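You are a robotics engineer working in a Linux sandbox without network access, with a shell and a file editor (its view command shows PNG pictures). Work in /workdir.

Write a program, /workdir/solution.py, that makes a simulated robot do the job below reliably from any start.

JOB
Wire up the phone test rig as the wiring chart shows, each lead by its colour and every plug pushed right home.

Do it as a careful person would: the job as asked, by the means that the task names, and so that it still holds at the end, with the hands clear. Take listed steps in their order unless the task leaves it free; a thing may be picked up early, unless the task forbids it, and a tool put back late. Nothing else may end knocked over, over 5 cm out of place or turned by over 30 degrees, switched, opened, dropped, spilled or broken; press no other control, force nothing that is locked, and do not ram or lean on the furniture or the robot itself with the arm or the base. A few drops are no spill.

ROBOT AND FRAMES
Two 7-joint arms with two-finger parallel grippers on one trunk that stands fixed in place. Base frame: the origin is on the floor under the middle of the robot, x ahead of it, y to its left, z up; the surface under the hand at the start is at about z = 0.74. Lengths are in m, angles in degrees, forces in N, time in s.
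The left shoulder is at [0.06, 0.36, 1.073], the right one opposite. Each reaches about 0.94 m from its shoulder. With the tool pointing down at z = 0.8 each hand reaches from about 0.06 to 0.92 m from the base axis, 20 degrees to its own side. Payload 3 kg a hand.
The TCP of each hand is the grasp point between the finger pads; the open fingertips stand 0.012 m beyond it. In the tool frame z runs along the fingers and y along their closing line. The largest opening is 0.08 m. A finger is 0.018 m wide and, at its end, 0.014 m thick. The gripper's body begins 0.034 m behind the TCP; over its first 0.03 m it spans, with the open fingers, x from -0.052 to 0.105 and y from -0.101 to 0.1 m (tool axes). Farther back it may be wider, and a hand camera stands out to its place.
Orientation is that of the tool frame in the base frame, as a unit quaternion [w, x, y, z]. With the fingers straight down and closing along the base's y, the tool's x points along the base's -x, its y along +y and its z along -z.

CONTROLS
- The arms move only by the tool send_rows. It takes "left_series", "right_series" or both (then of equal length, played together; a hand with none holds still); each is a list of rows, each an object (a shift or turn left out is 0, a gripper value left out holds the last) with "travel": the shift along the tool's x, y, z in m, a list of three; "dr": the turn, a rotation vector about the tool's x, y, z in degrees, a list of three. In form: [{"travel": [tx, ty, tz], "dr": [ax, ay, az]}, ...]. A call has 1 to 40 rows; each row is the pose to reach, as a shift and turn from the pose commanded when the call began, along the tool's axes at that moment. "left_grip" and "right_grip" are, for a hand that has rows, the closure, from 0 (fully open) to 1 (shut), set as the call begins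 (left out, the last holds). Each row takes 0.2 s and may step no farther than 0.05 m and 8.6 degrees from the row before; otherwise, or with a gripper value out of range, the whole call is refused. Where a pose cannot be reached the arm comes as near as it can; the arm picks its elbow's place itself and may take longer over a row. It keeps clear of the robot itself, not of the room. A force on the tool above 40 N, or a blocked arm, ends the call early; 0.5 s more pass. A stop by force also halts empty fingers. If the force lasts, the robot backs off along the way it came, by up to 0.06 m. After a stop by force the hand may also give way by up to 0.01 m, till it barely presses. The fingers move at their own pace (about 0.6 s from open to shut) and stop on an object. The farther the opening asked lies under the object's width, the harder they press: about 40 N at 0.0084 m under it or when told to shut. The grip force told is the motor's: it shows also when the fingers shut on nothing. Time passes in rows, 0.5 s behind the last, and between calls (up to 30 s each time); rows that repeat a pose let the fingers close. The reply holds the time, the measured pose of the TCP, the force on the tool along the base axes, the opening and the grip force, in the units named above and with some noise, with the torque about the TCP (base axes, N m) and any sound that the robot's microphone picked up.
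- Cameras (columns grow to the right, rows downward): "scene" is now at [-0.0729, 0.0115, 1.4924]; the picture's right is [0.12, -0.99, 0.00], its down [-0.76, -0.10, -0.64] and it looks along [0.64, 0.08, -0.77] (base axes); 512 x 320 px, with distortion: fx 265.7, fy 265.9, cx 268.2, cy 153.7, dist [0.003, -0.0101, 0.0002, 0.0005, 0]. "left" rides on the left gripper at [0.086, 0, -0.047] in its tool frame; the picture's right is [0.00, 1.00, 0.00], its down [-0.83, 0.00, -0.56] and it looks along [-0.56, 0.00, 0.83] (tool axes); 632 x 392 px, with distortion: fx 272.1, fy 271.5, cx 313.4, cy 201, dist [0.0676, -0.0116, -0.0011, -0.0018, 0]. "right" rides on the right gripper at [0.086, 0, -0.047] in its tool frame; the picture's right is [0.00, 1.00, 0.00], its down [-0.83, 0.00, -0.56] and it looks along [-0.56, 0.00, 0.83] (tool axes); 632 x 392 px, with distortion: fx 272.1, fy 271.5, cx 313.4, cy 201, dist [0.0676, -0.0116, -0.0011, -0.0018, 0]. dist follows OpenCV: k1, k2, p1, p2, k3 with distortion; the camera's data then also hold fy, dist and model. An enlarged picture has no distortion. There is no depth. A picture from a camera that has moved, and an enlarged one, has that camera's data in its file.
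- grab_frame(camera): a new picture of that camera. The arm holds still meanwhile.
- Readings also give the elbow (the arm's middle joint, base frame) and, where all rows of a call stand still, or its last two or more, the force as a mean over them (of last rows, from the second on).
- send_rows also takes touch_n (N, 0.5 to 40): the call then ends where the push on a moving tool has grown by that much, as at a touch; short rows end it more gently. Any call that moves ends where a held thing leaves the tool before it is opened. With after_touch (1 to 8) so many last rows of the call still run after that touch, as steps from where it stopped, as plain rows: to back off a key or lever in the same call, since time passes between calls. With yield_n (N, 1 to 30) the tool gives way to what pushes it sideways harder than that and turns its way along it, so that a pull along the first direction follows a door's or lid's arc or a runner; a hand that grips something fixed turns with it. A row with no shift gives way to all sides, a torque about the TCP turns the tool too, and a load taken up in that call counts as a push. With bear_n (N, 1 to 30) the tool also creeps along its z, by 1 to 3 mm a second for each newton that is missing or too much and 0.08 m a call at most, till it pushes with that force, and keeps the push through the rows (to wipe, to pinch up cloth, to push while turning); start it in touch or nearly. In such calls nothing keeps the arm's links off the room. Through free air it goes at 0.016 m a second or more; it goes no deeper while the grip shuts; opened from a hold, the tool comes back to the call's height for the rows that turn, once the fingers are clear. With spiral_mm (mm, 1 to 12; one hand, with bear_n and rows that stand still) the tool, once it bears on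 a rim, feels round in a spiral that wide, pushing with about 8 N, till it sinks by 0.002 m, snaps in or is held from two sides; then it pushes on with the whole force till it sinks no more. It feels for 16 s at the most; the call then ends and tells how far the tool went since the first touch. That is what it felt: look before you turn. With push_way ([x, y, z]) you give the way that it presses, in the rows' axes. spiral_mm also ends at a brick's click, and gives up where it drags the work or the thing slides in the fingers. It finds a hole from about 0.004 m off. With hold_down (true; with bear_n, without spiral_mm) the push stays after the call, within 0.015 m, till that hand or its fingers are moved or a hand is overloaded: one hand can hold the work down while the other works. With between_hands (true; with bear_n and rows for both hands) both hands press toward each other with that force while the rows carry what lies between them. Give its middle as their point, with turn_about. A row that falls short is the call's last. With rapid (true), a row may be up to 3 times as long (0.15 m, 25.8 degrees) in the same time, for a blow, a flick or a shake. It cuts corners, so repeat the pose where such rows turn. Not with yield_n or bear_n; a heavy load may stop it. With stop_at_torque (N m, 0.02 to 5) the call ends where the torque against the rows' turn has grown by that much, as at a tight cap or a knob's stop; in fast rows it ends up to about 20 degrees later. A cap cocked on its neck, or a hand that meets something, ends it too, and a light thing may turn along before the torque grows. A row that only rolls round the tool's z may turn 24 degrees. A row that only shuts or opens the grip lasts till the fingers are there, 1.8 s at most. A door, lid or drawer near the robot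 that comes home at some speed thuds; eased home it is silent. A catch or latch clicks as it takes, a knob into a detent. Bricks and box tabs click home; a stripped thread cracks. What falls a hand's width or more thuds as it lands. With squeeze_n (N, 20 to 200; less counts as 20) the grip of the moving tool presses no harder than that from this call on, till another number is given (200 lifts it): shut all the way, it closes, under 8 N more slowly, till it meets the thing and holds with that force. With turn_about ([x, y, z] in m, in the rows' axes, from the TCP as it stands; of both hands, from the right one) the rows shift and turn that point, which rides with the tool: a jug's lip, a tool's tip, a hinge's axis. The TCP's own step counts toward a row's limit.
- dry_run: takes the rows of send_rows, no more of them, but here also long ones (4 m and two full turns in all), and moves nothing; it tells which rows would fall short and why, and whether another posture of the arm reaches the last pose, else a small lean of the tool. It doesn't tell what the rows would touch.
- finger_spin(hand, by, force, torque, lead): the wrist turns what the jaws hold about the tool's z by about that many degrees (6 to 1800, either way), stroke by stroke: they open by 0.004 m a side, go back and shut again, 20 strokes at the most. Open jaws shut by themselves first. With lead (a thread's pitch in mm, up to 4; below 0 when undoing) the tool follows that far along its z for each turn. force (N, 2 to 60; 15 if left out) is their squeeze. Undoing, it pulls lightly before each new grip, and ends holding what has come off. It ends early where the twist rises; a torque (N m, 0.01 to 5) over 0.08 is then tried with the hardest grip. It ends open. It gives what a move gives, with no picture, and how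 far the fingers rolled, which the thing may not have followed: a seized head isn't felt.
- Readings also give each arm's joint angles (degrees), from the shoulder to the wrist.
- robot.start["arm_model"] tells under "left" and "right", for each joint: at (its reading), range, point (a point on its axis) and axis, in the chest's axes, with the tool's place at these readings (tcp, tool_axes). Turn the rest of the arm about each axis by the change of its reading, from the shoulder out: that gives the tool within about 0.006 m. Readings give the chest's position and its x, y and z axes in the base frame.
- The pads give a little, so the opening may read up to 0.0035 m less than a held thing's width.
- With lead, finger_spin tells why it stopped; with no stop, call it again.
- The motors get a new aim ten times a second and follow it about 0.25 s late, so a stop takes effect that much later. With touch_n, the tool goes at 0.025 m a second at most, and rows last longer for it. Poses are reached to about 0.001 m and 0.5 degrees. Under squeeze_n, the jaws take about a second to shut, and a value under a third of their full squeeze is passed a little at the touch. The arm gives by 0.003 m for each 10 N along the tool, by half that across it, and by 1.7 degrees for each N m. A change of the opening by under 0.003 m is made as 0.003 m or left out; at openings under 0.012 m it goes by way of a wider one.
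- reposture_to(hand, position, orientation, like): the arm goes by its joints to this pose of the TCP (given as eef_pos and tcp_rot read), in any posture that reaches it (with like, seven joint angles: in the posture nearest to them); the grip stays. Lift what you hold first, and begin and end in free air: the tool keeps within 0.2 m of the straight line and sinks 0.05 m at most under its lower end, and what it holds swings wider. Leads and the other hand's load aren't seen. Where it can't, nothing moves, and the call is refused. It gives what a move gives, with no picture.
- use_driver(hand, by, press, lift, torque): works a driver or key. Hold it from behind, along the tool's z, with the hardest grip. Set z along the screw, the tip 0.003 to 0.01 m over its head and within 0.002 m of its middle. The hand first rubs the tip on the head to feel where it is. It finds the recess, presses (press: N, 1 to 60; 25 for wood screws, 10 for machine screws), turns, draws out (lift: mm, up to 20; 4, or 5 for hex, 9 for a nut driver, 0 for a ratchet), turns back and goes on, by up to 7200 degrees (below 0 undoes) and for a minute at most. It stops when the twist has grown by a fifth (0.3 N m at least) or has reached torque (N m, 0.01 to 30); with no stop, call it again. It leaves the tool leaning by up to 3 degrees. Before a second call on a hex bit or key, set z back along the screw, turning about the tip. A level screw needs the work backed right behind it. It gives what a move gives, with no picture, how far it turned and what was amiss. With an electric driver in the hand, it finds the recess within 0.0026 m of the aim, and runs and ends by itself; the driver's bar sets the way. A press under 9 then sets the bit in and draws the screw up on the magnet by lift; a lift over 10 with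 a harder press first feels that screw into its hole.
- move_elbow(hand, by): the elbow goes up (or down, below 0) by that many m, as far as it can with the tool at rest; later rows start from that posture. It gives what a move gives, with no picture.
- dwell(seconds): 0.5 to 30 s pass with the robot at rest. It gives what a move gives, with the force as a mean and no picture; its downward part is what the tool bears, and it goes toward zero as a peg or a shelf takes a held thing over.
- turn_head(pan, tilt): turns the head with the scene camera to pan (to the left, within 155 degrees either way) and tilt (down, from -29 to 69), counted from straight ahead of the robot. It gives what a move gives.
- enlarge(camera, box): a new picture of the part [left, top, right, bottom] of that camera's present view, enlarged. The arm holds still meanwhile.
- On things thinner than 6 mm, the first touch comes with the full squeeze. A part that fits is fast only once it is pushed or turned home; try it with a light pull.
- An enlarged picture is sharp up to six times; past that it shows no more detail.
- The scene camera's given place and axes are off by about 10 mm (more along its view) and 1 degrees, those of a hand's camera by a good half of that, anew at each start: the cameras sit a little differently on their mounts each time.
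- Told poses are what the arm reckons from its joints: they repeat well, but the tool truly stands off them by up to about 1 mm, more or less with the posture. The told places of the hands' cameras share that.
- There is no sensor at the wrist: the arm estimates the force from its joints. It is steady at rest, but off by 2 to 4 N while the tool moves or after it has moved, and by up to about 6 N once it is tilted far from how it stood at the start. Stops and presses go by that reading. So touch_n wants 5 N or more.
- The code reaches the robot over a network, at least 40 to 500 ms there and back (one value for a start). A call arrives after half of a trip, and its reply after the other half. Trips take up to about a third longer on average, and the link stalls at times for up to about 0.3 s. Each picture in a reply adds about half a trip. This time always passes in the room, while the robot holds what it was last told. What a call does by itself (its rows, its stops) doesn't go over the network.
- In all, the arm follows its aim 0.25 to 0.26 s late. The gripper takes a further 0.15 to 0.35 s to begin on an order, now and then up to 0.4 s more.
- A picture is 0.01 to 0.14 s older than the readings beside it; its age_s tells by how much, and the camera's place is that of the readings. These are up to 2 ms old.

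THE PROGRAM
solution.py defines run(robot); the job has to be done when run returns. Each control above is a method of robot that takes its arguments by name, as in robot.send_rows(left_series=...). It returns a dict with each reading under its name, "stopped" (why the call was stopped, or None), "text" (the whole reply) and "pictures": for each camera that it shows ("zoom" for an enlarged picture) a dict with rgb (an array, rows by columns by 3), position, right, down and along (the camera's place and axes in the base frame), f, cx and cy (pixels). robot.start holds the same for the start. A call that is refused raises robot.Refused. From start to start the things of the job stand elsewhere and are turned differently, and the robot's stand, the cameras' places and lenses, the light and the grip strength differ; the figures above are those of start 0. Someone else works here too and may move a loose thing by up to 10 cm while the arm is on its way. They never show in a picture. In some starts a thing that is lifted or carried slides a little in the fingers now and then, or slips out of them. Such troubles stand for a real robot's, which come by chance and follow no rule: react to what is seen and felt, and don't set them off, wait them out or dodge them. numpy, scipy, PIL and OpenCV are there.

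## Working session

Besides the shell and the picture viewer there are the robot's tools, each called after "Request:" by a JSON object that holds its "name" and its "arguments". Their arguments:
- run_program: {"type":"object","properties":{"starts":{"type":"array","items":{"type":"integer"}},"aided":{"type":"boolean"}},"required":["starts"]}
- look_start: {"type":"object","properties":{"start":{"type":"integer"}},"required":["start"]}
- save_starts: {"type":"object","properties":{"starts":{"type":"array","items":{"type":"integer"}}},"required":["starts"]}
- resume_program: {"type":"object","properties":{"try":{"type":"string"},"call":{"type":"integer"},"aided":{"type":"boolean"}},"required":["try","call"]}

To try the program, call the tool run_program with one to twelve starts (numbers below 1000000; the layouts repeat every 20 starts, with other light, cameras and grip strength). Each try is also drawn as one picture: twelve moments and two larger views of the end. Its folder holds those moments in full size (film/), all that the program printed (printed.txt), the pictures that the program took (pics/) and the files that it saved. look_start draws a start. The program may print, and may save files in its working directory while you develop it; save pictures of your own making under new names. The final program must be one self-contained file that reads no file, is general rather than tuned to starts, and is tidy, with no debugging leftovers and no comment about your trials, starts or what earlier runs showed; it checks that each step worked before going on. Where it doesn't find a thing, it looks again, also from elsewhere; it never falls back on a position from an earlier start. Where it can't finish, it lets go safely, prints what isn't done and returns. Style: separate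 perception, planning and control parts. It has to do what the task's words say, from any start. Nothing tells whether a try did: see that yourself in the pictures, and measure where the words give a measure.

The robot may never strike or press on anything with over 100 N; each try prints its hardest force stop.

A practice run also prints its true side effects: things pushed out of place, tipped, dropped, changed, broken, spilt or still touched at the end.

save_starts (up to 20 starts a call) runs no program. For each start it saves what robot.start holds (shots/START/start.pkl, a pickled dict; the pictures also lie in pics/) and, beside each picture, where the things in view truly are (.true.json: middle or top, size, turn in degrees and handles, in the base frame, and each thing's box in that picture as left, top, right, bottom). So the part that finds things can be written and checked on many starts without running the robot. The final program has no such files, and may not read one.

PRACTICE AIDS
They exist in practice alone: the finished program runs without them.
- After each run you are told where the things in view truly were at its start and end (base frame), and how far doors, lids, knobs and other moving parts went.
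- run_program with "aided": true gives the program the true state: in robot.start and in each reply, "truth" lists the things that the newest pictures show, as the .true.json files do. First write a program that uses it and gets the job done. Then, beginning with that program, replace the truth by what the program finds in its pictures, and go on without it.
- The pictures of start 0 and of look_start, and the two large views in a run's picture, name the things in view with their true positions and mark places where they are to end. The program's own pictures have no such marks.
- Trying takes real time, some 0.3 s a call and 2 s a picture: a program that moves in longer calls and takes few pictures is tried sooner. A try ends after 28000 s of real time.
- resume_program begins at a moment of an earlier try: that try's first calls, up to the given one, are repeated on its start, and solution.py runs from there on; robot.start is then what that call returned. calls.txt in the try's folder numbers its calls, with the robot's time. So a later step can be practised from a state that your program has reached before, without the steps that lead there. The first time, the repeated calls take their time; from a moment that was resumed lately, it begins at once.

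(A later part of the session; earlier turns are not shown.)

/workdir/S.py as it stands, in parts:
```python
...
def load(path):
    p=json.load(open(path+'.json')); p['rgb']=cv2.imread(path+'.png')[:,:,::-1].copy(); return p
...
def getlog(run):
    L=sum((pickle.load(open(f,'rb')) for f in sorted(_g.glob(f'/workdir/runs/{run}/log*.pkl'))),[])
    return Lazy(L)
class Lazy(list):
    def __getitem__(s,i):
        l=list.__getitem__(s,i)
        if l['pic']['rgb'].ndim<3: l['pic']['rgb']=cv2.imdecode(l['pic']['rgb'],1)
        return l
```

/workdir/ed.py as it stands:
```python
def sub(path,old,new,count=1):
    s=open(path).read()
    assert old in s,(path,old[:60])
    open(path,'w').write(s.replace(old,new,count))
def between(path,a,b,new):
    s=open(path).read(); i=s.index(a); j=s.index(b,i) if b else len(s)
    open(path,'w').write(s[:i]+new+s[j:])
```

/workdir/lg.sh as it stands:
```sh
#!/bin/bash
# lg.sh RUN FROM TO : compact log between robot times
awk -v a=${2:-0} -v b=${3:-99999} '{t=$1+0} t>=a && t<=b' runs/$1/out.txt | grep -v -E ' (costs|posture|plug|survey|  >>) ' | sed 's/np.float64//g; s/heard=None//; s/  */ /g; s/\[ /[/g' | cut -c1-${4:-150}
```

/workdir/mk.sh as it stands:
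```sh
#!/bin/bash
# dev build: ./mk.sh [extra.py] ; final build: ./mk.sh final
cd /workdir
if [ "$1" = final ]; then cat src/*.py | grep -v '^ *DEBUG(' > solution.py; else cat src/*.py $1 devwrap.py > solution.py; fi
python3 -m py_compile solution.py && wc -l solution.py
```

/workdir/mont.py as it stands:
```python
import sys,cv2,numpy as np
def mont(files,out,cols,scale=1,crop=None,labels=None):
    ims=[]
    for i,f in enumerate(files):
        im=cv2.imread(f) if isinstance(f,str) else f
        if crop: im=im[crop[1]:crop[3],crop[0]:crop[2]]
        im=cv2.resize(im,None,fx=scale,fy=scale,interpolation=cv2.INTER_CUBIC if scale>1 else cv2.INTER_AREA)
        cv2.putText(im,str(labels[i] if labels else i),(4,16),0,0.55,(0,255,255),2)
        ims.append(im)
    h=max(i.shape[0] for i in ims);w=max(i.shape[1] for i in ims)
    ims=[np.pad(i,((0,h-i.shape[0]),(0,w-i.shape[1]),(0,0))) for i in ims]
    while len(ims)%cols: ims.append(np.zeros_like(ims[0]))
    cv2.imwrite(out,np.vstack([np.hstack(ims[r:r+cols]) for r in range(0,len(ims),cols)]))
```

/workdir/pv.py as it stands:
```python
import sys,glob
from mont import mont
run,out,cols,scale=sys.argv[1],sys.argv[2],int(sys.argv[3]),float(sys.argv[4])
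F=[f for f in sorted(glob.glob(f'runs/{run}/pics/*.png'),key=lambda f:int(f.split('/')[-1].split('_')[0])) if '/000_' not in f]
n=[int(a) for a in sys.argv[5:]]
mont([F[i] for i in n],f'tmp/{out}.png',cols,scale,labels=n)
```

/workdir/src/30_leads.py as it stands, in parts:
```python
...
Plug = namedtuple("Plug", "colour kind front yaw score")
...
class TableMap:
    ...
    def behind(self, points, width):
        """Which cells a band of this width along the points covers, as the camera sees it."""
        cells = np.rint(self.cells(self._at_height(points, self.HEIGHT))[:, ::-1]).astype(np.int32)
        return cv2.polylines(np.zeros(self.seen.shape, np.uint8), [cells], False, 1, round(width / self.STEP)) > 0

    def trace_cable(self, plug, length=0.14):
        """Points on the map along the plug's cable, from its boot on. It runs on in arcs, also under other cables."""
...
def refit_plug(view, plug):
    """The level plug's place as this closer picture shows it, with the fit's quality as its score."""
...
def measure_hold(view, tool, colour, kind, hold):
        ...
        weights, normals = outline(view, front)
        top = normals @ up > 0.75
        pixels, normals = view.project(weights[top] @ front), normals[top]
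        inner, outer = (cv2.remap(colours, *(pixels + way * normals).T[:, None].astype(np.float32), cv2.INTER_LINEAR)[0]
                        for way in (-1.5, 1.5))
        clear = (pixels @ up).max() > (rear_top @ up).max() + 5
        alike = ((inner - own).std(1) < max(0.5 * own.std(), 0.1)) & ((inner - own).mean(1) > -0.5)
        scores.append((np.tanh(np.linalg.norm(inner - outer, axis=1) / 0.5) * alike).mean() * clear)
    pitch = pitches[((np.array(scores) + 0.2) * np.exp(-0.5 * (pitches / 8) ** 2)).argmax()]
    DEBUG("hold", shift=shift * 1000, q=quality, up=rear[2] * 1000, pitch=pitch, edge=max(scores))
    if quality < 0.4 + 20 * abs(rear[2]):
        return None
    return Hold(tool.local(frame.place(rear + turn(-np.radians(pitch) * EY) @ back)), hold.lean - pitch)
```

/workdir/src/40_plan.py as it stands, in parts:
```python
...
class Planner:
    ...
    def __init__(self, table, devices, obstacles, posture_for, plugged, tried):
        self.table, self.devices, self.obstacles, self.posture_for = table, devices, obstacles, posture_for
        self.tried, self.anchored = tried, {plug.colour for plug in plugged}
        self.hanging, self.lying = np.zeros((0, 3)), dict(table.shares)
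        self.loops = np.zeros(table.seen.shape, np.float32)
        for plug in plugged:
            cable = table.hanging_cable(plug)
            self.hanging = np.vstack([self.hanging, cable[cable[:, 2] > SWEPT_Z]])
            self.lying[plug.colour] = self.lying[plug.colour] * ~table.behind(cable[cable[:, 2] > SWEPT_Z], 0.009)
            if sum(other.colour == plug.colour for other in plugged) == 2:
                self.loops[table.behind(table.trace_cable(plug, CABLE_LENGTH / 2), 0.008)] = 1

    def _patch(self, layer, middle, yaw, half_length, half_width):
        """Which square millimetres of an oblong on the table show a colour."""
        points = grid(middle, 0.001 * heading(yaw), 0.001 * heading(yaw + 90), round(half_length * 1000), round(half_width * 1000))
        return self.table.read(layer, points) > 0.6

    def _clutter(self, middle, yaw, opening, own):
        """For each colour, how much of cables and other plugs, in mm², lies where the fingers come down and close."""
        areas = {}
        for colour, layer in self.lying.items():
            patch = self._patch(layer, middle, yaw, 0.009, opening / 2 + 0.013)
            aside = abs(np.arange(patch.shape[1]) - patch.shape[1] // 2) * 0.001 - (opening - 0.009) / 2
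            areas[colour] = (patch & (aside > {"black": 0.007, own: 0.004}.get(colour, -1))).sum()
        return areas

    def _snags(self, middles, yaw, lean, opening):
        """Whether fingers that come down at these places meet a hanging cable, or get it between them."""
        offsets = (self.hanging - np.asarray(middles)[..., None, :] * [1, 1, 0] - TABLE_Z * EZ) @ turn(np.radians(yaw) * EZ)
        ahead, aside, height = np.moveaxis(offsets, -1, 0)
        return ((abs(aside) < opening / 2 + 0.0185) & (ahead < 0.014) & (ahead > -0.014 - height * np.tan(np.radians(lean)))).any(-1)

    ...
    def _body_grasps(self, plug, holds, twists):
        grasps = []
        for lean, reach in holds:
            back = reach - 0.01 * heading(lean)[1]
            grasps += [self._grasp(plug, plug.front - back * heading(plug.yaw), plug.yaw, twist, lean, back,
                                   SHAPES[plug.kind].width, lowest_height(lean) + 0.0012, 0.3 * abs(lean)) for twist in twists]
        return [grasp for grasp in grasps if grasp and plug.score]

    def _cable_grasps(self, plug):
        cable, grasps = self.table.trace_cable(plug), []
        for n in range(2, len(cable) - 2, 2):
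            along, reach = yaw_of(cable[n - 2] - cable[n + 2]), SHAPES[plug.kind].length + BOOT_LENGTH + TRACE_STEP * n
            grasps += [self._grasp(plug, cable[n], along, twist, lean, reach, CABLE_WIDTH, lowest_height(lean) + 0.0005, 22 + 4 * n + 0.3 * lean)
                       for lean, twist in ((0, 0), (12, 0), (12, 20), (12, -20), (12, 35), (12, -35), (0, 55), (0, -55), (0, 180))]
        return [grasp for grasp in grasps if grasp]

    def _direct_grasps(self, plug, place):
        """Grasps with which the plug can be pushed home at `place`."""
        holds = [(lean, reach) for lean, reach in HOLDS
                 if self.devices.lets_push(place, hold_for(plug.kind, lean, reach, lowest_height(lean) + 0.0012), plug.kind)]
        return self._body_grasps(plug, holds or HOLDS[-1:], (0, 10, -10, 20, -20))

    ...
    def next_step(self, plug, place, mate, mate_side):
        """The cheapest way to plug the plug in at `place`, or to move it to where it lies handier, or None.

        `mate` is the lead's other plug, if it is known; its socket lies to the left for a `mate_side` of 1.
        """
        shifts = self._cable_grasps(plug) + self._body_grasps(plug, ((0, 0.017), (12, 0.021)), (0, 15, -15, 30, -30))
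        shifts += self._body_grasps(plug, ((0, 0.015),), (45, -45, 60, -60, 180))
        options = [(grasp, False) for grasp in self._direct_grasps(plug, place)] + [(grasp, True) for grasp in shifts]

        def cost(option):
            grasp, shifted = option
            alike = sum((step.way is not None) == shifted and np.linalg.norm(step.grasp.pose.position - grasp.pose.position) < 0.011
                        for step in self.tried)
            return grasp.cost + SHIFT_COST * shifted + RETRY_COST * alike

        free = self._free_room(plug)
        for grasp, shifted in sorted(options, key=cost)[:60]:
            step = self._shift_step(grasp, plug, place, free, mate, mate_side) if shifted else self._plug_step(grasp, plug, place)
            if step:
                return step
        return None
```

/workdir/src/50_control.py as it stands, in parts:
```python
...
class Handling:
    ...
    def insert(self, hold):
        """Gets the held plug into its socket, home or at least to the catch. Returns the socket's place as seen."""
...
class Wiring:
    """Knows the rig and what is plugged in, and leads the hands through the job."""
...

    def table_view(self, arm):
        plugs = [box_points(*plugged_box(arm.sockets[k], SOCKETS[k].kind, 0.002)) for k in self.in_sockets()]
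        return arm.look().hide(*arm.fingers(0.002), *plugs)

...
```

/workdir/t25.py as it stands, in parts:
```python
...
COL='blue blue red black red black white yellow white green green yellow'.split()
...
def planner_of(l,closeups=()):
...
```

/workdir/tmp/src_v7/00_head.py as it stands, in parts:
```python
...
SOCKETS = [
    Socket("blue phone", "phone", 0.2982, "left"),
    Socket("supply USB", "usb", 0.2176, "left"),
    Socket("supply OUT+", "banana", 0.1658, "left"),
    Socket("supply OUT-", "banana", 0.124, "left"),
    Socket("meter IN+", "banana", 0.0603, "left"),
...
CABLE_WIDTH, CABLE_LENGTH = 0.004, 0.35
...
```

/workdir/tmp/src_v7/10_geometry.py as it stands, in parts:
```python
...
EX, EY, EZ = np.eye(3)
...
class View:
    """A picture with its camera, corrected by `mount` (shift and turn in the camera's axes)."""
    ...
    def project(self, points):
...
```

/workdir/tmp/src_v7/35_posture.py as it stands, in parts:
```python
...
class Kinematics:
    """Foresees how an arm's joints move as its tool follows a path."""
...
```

View /workdir/tmp/a.png

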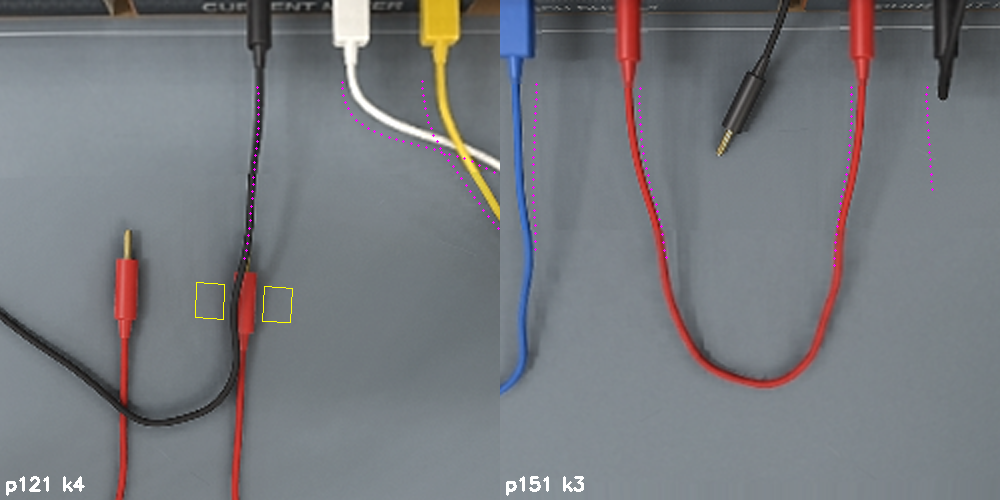

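View /workdir/tmp/b.png

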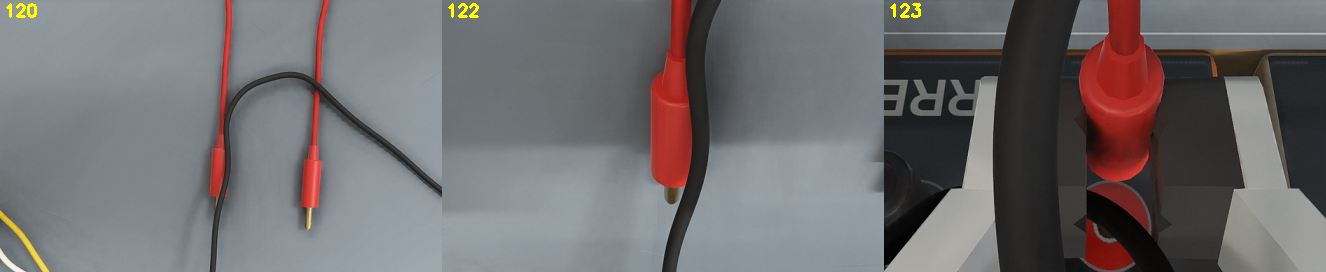

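```bash
cd /workdir && python3 - <<'E'
import sys; sys.path.insert(0,'/workdir')
from S import *
def pic(L,i,lab,crop=None):
    l=L[i]; im=np.ascontiguousarray(l['pic']['rgb'][:,:,::-1])
    if crop is not None:
        v=View(l['pic'],l['mount']); c=v.project(l['sockets'][crop]-0.03*EX); im=cv2.getRectSubPix(im,(130,100),(float(c[0]),float(c[1])))
    im=cv2.resize(im,(340,240),interpolation=cv2.INTER_CUBIC); cv2.putText(im,lab,(3,232),0,0.6,(0,255,255),2); return im
L=getlog('020_start44'); T=[i for i in range(50,103) if list.__getitem__(L,i)['tag']=='table_view']; print(T)
ims=[pic(L,i,f'44 p{i}',8) for i in (T[2],T[6],T[-3],T[-2])]
for run,ii in (('020_start22',(46,99)),('020_start29',(112,)),('020_start50',(79,))):
    L=getlog(run); ims+=[pic(L,i,f'{run[9:]} p{i}') for i in ii]
cv2.imwrite('tmp/b.png',np.vstack([np.hstack(ims[:4]),np.hstack(ims[4:])]))
E
grep -c pop runs/020_start44/out.txt; grep -E "STEP k=8" -A14 runs/020_start44/out.txt | grep -E "hold|push|probe" | cut -c1-120; cat e7.py | head -30
```

```text
[52, 55, 62, 65, 71, 74, 79, 82, 86, 87, 91, 94, 97, 102]
0
181s c102 p54 hold shift=[-0.385   0.0667  0.4167] q=0.5816 up=0.3396 pitch=0.5 edge=0.9989
186s c105 p54 probe at=[-4.3  0.5  0.5] push=11.4 heard=None
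187s c106 p54 push at=[-2.7  0.5  0.6] push=13.4 f=[-13.4  -1.2   4.7] heard=None
188s c107 p54 push at=[0.0104 0.198  0.6277] push=11.4 f=[-11.4   1.    4.1] heard=snap
189s c108 p54 push at=[0.1    0.198  0.6277] push=20 f=[-20.   -0.4   5.2] heard=None
Kinematics=lambda *a:None
def run(robot):
    arm=Arm(robot,'right'); tip=0.0095
    seat=arm.pose.shifted((tip+0.003)*EX); idle=arm.force.copy()
    place=seat.position+[0.023,0,-0.0099]
    def go(p,step=0.0015,ang=1.5): arm.play(arm.aim.path_to([p],step,ang))
    def snap(): return 'snap' in str(arm.reading.get('heard'))
    def tilted(t):
        piv=place-0.023*EX; R=turn(-np.radians(t)*EY)
        return Pose(piv+R@(seat.position-piv),R@seat.rotation)
    print('idle',idle,arm.joints)
    go(seat.shifted(-0.002*EX)); x0=arm.pose.position[0]-seat.position[0]
    ref=tilted(5)
    for fz,fy in ((0.25,0),(0.0,0),(0.5,0),(0.25,-0.2),(0.25,0.2),(-0.2,0)):
        go(arm.aim.shifted((arm.pose.position[0]-arm.aim.position[0])*EX))
        arm.set_fingers(0.0145); go(ref.shifted(x0*EX),0.004,3); go(arm.aim); arm.set_fingers(0.0)
        o=[]; lead=0.005; base=arm.pose.position-ref.position
        for _ in range(12):
            go(ref.shifted([x0+lead,fy*lead,fz*lead]))
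            at=(arm.pose.position-ref.position)*1000; f=arm.force-idle
            o.append(f'{at[0]:.1f}:{-f[0]:.0f}')
            if snap() or arm.reading['stopped'] or -f[0]>34 or at[0]>-1.5: break
            last=(at,f); lead+=0.001
        print(fz,fy,' '.join(o),'SNAP' if snap() else '',arm.reading['stopped'] or '','last',np.round(last[0],1),last[1])
        if snap():
            for back in np.arange(0.004,0.02,0.002):
                go(ref.shifted(-back*EX))
                if arm.pose.position[0]-ref.position[0]<-0.004: break
            print('  pulled',back,arm.force,np.round((arm.pose.position-ref.position)*1000,1))
            go(ref.shifted((x0+0.0035)*EX))
```

View /workdir/tmp/b.png

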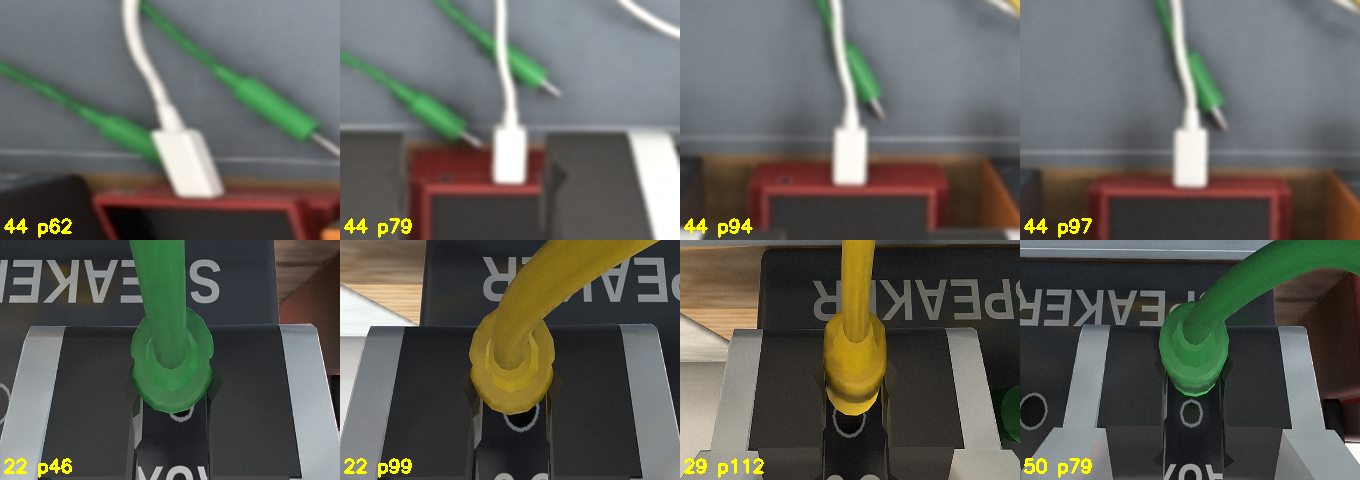

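```bash
cd /workdir && grep -E "STEP k=9" -A18 runs/020_start44/out.txt | grep -v -E " (plug|costs|survey|posture|>>) " | sed 's/heard=None//; s/  */ /g' | cut -c1-190 | head -14; python3 pv.py 020_start44 b 3 0.7 96 98 99 100 101 102
```

```text
419s c249 p97 STEP k=9 shift=None grasp=((8.357), (28.0), (0.024), (0.011), (0.026), (37.4)) entry=[-0.0052 0.0193 0. ] draw=0.026 bl=set() at=[ 0.6221 -0.1271 0.7454]
422s c251 p98 hover d=[-0.5785 0.1108 0. ] yaw=-0.6738 q=0.7318
430s c256 p99 hover d=[ 1.1 -2.4 0. ] yaw=8.548 q=0.8577
434s c258 p99 gripped gap=0.0096 force=[ 2.4 -1.1 0.4] err=[ 0.1546 -0.0272 0.8857]
441s c261 p100 hold shift=[ 6.9 0.1 -0.8] q=0.7587 up=-0.5879 pitch=-2.25 edge=0.1642
441s c261 p100 socket score=0.9259 shift=[ 0. 0.0324 -0.2044]
445s c264 p100 probe at=[-13.6 0.2 0.1] push=12.1 
447s c267 p101 hold shift=[1.5 0.2 0.3] q=0.7497 up=0.4288 pitch=3.25 edge=0.2354
447s c267 p101 socket score=0.7492 shift=[ 0. -0.057 0.1452]
451s c270 p101 probe at=[-12.7 0.5 0.1] push=9 
455s c273 p101 probe at=[-13. 0.1 -0.4] push=11 
459s c276 p101 probe at=[-13.1 0.1 0.1] push=5.2 
460s c277 p101 probe at=[-13. 0.2 0.3] push=13.7 
464s c280 p101 probe at=[-10.3 0.8 0.2] push=2.9 
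```

View /workdir/tmp/b.png

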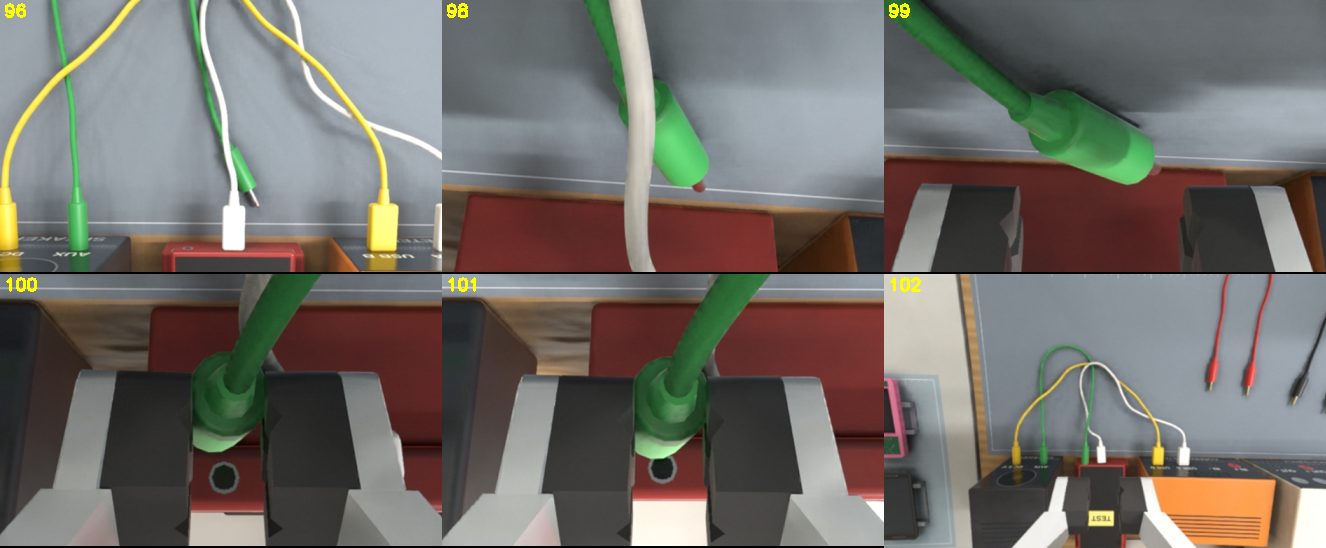

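```bash
cd /workdir && cp -r src tmp/src_v8 && python3 - <<'E'
from ed import *
sub('src/30_leads.py','''    pitch = pitches[((np.array(scores) + 0.2) * np.exp(-0.5 * (pitches / 8) ** 2)).argmax()]
''','''
    # Seen straight from behind, the front edge is hidden, and a faint match tells nothing.
    evidence = np.where(np.array(scores) > 0.2, scores, 0.0)
    pitch = pitches[((evidence + 0.2) * np.exp(-0.5 * (pitches / 8) ** 2)).argmax()]
''')
sub('src/40_plan.py','''        self.loops = np.zeros(table.seen.shape, np.float32)
''','''        # Where the cables of plugged leads run, and where those that are plugged in at both ends.
        self.cables, self.loops = np.zeros((2, *table.seen.shape), np.float32)
''')
sub('src/40_plan.py','''            if sum(other.colour == plug.colour for other in plugged) == 2:
                self.loops[table.behind(table.trace_cable(plug, CABLE_LENGTH / 2), 0.008)] = 1
''','''            band = table.behind(table.trace_cable(plug, 0.6 * CABLE_LENGTH), 0.007)
            self.cables[band] = 1
            if sum(other.colour == plug.colour for other in plugged) == 2:
                self.loops[band] = 1
''')
between('src/40_plan.py','    def _clutter(self','    def _snags(self','''    def _clutter(self, middle, yaw, opening, own):
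        """For each colour, how much of cables and other plugs, in mm², lies where the fingers come down and close.

        Close to what is grasped, black is taken for its shadow unless a plugged lead's cable runs there.
        """
        oblong, areas = (middle, yaw, 0.009, opening / 2 + 0.013), {}
        cables = self._patch(self.cables, *oblong)
        aside = abs(np.arange(cables.shape[1]) - cables.shape[1] // 2) * 0.001 - (opening - 0.009) / 2
        for colour, layer in self.lying.items():
            counts = aside > 0.004 if colour == own else (aside > 0.007) | cables | (colour != "black")
            areas[colour] = (self._patch(layer, *oblong) & counts).sum()
        return areas

''')
sub('src/40_plan.py','''        shifts += self._body_grasps(plug, ((0, 0.015),), (45, -45, 60, -60, 180))
''','''        shifts += self._body_grasps(plug, ((0, 0.015),), (45, -45, 60, -60, 180))
        if abs(plug.yaw) > 90:
            shifts += self._body_grasps(plug, ((0, 0.014), (12, 0.014), (24, 0.016)), (180, 165, -165, 150, -150, 135, -135))
''')
E
cat > mkres.py <<'E'
# mkres.py RUN PIC : writes res.py, which goes on from the state at that picture; prints the call to resume at
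from S import *
import sys,base64,re
run,p=sys.argv[1],int(sys.argv[2]); L=getlog(run); G=[list.__getitem__(L,i) for i in range(len(L))]
st=pickle.load(open(f'shots/{run.split("start")[1]}/start.pkl','rb'))
st['pictures']={k:{**v,'rgb':np.zeros(v['rgb'].shape,bool)} for k,v in st['pictures'].items()}; st.pop('truth',None)
cal={l['cam']:(l['mount'],l['sockets']) for l in G if l.get('sockets') is not None}
ins=next(G[i]['ins'] for i in range(p,0,-1) if G[i].get('ins') is not None)
import zlib
open('res.py','w').write(f'''
import pickle,base64,zlib
def run(robot):
    st,cal,ins=pickle.loads(zlib.decompress(base64.b64decode({base64.b64encode(zlib.compress(pickle.dumps((st,cal,ins))))!r})))
    robot.start={{**st,**robot.start,'pictures':st['pictures']}}
    w=Wiring(robot); w.colours='blue blue red black red black white yellow white green green yellow'.split()
    w.mates=[next(n for n,o in enumerate(w.colours) if o==c and n!=k) for k,c in enumerate(w.colours)]
    for side,a in w.arms.items(): a.mount,a.sockets=cal[side]; a.kinematics=Kinematics(st,side)
    w.meter=a.sockets.mean(0)-np.mean([s.offset for s in SOCKETS])*EY; w.plugged=set(ins)
    w.study_scene=lambda:None; w.calibrate=lambda a:None
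    globals()['MOST_STEPS']={sys.argv[3] if len(sys.argv)>3 else 12}
    w.run(); print('open',set(range(12))-w.plugged)
''')
print([l[:60] for l in open(f'runs/{run}/calls.txt') if re.search('grab_frame|enlarge',l)][p],ins)
E
./mk.sh; python3 t25.py 020_start44:121,4:151,3
```

```text
1864 solution.py
121 4 q0.64 (array([-3.748,  0.   ,  0.087,  0.004,  0.013, 70.   ]), None, set(), array([ 0.4243, -0.0485,  0.7537])) 0.6
151 3 q0.90 (array([-10.772,  12.   ,   0.01 ,   0.011,   0.024,  15.6  ]), None, set(), array([0.5188, 0.1216, 0.756 ])) 0.3
```

Request:
{"name": "save_starts", "arguments": {"starts": [44]}}

```text
shots/44: start.pkl, pics/000_scene.true.json, pics/000_right.true.json, pics/000_left.true.json
```

```bash
cd /workdir && python3 mkres.py 020_start44 151 10 && ./mk.sh res.py
```

```text
449 720.7 s grab_frame
 [0, 1, 2, 4, 5, 6, 7, 8, 9, 10, 11]
1876 solution.py
```

Request:
{"name": "resume_program", "arguments": {"try": "020_start44", "call": 449}}

```text
start 44: the program ran to its end; ended at 977 s after 161 calls; force stops 0; side effects: none; picture: runs/022_start44/film.png
truly, at the start (base frame, m): blue lead middle [0.492, 0.331, 0.742]; blue phone plug middle [0.599, 0.36, 0.744], turned -89.0 degrees; blue usb plug middle [0.6, 0.304, 0.744], turned -89.0 degrees; red lead middle [0.407, 0.077, 0.742]; red banana plug middle [0.519, 0.101, 0.745], turned -92.0 degrees; red banana plug middle [0.517, 0.045, 0.745], turned -92.0 degrees; black lead middle [0.434, 0.232, 0.742]; black banana plug middle [0.549, 0.233, 0.745], turned -104.0 degrees; black banana plug middle [0.536, 0.179, 0.745], turned -104.0 degrees; white lead middle [0.539, 0.036, 0.742]; white usb plug middle [0.614, 0.105, 0.744], turned -119.0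 degrees; white phone plug middle [0.587, 0.056, 0.744], turned -119.0 degrees; yellow lead middle [0.389, -0.221, 0.742]; yellow usb plug middle [0.477, -0.153, 0.744], turned -67.0 degrees; yellow power plug middle [0.5, -0.204, 0.745], turned -67.0 degrees; green lead middle [0.518, -0.226, 0.743]
truly, at the end (base frame, m): blue lead middle [0.535, 0.268, 0.759]; blue phone plug middle [0.641, 0.311, 0.776], turned -90.0 degrees; blue usb plug middle [0.641, 0.23, 0.776], turned -90.0 degrees; red lead middle [0.535, 0.124, 0.758]; red banana plug middle [0.643, 0.178, 0.776], turned -90.0 degrees; red banana plug middle [0.643, 0.072, 0.776], turned -90.0 degrees; black lead middle [0.625, 0.104, 0.778]; black banana plug middle [0.643, 0.136, 0.776], turned 89.0 degrees; black banana plug middle [0.643, 0.034, 0.776], turned -90.0 degrees; white lead middle [0.555, -0.109, 0.762]; white usb plug middle [0.641, -0.008, 0.776], turned -90.0 degrees; white phone plug middle [0.64, -0.137, 0.776], turned -91.0 degrees; yellow lead middle [0.549, -0.159, 0.759]; yellow usb plug middle [0.641, -0.048, 0.776], turned -90.0 degrees; yellow power plug middle [0.642, -0.271, 0.776], turned -90.0 degrees; green lead middle [0.537, -0.194, 0.756]
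Going on from a new look: the white plug slipped out of the fingers.
Going on from a new look: the white plug sits badly in the fingers.
open set()
```

```bash
cd /workdir && python3 p2.py 99 022_start44; ./lg.sh 022_start44 0 2000 175 | grep -v -E " (probe|close|hover|socket|push) " | grep -v -E "seat colour=(blue|red|green|yellow)" | sed -E 's/ (entry|draw|bl)=[^ ]*//g' | head -40; python3 - <<'E'
import sys; sys.path.insert(0,'/workdir')
from S import *
L=getlog('022_start44'); print([(i,list.__getitem__(L,i)['tag'][:5],list.__getitem__(L,i).get('k')) for i in range(len(L)) if list.__getitem__(L,i)['tag'] in('table_view','sight') or list.__getitem__(L,i).get('k') in(3,8)])
E
```

```text
start44  S3(p4,r10,c16) 3 8!slip[24] S8~20(p30,r61,c63)POP 8!bad[41] 8 | 976s
736s c11 p4 STEP k=3 shift=[0.5188 0.1219 0.756 ] grasp=((-11.077), (12.0), (0.01), (0.011), (0.024), (15.6)) at=[0.5939 0.1319 0.7454]
744s c15 p5 gripped gap=0.0099 force=[-0.8 -0.3 -0.3] err=[0.5869 -0.9109 -0.1265]
767s c19 p5 short at=[0.5007 0.1393 0.9341] goal=[0.5823 0.2074 0.9911] turn=[-12.5 16.3 74.9] joints=[-51.8 98.8 102.3 126.6 -83.9 106.7 -208.8] f=[0.4 -0.1 -0.3]
777s c26 p9 STEP k=3 shift=None grasp=((91.708), (24.0), (0.021), (0.011), (0.02), (14.206)) at=[0.509 0.1435 0.7454]
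789s c31 p10 gripped gap=0.0096 force=[0.7 -0.7 -0.2] err=[0.1115 0.3245 0.2077]
799s c34 p11 hold shift=[-4.1 0. 0.9] q=0.5422 up=0.6403 pitch=-2.75 edge=0.8816
822s c52 p15 seat colour=black kind=banana shift=[-0.5 1.4] q=0.7534
822s c54 p17 seat colour=black kind=banana shift=[2. 1.2] q=0.7643
828s c57 p18 seat colour=white kind=usb shift=[0.075 -0.0786] q=0.8719
828s c59 p20 seat colour=white kind=phone shift=[-1.5 -1.2] q=0.5909
830s c64 p24 STEP k=8 shift=None again=1
837s c67 p24 regrip gap=0
852s c77 p30 STEP k=8 shift=[0.5481 -0.1318 0.7553] grasp=((5.499), (12.0), (0.061), (0.004), (0.013), (62.6)) 0.0173 0. ] at=[0.6351 -0.1218 0
866s c84 p30 gripped gap=0.0015 force=[0.7 1.9 3.6] err=[-0.2319 0.4972 0.2735]
883s c89 p31 seat colour=white kind=usb shift=[0.2 0.6714] q=0.8642
886s c98 p39 STEP k=8 shift=None grasp=((2.335), (16.0), (0.018), (0.013), (0.022), (4.8)) at=[0.623 -0.1238 0.744 ]
895s c102 p40 gripped gap=0.0121 force=[3.2 0.6 2.2] err=[0.4675 0.0782 0.1531]
901s c105 p41 hold shift=[-3.9 -1. -3.3] q=0.3151 up=-4.022 pitch=0 edge=0.3156
917s c111 p42 seat colour=white kind=phone shift=[-11.1 -0.5] q=0.2498
920s c116 p46 STEP k=8 shift=None grasp=((6.637), (16.0), (0.018), (0.013), (0.022), (4.8)) at=[0.6256 -0.1237 0.744 ]
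928s c120 p47 gripped gap=0.0121 force=[2.3 -1.7 2.7] err=[0.3424 0.0497 0.1531]
934s c123 p48 hold shift=[3.9 0.4 3.3] q=0.5442 up=3.839 pitch=0.25 edge=0.9993
945s c133 p49 hold shift=[2.4 0.1 -0.8] q=0.527 up=-0.3725 pitch=-9.25 edge=0.958
966s c147 p50 seat colour=white kind=usb shift=[0.065 0.1386] q=0.8678
966s c149 p52 seat colour=white kind=phone shift=[0.135 0.4114] q=0.7897
973s c158 p59 seat colour=black kind=banana shift=[-0.385 1.1471] q=0.7461
973s c160 p61 seat colour=black kind=banana shift=[1.8 1.1] q=0.748
976s c161 p61 finished cpu=11.56
[(0, 'table', None), (1, 'table', None), (3, 'look_', 3), (4, 'table', None), (6, 'table', None), (8, 'look_', 3), (9, 'table', None), (11, 'sight', None), (15, 'check', 3), (20, 'check', 8), (24, 'table', None), (25, 'table', None), (29, 'look_', 8), (30, 'table', None), (36, 'table', None), (38, 'look_', 8), (39, 'table', None), (41, 'sight', None), (42, 'check', 8), (43, 'table', None), (45, 'look_', 8), (46, 'table', None), (48, 'sight', None), (49, 'sight', None), (52, 'check', 8), (59, 'check', 3)]
```

```bash
cd /workdir && ./mk.sh && cat > t35.py <<'E'
from t25 import *
import re
for run in sys.argv[1:]:
    L=getlog(run); seen=0
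    for line in open(f'runs/{run}/out.txt'):
        m=re.search(r' p(\d+) STEP k=(\d+) .*grasp=\(',line)
        if not m or int(m[2])>6: continue
        n,k=int(m[1]),int(m[2]); l=L[n]; c=L[n-1]
        if not {3,5}&set(l.get('ins') or []) or COL[k]=='black': continue
        cv=View(c['pic'],c['mount']); t,pl,ks,S=planner_of(l,[cv]); plug=refit_plug(cv,Plug(*c['plug']))
        new=[g.cost for g in pl._direct_grasps(plug,S[k])+pl._cable_grasps(plug)]; nd=len(pl._direct_grasps(plug,S[k]))
        pl.cables[:]=0; old=[g.cost for g in pl._direct_grasps(plug,S[k])+pl._cable_grasps(plug)]
        f=lambda c:min([a+50*(i>=nd) for i,a in enumerate(c)]+[999])
        if f(new)>f(old)+3: print(f'{run}:{n},{k}',round(f(old)),round(f(new)),flush=True)
E
(python3 t35.py $(ls runs | grep ^019) > tmp/o1 2>&1 & python3 t35.py $(ls runs | grep ^020) > tmp/o2 2>&1; wait); cat tmp/o1 tmp/o2
```

```text
1864 solution.py
020_start44:121,4 5 120
```

```bash
cd /workdir && cat mk.sh && wc -l src/* && ./mk.sh final && wc solution.py && grep -n "DEBUG" solution.py | head; python3 -m pyflakes solution.py 2>&1 | head -20
```

```text
#!/bin/bash
# dev build: ./mk.sh [extra.py] ; final build: ./mk.sh final
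cd /workdir
if [ "$1" = final ]; then cat src/*.py | grep -v '^ *DEBUG(' > solution.py; else cat src/*.py $1 devwrap.py > solution.py; fi
python3 -m py_compile solution.py && wc -l solution.py
   71 src/00_head.py
  139 src/10_geometry.py
  137 src/20_rig.py
   60 src/25_chart.py
  348 src/30_leads.py
   73 src/35_posture.py
  372 src/40_plan.py
  629 src/50_control.py
 1829 total
1809 solution.py
 1809 10841 92821 solution.py
python3.13: No module named pyflakes
```

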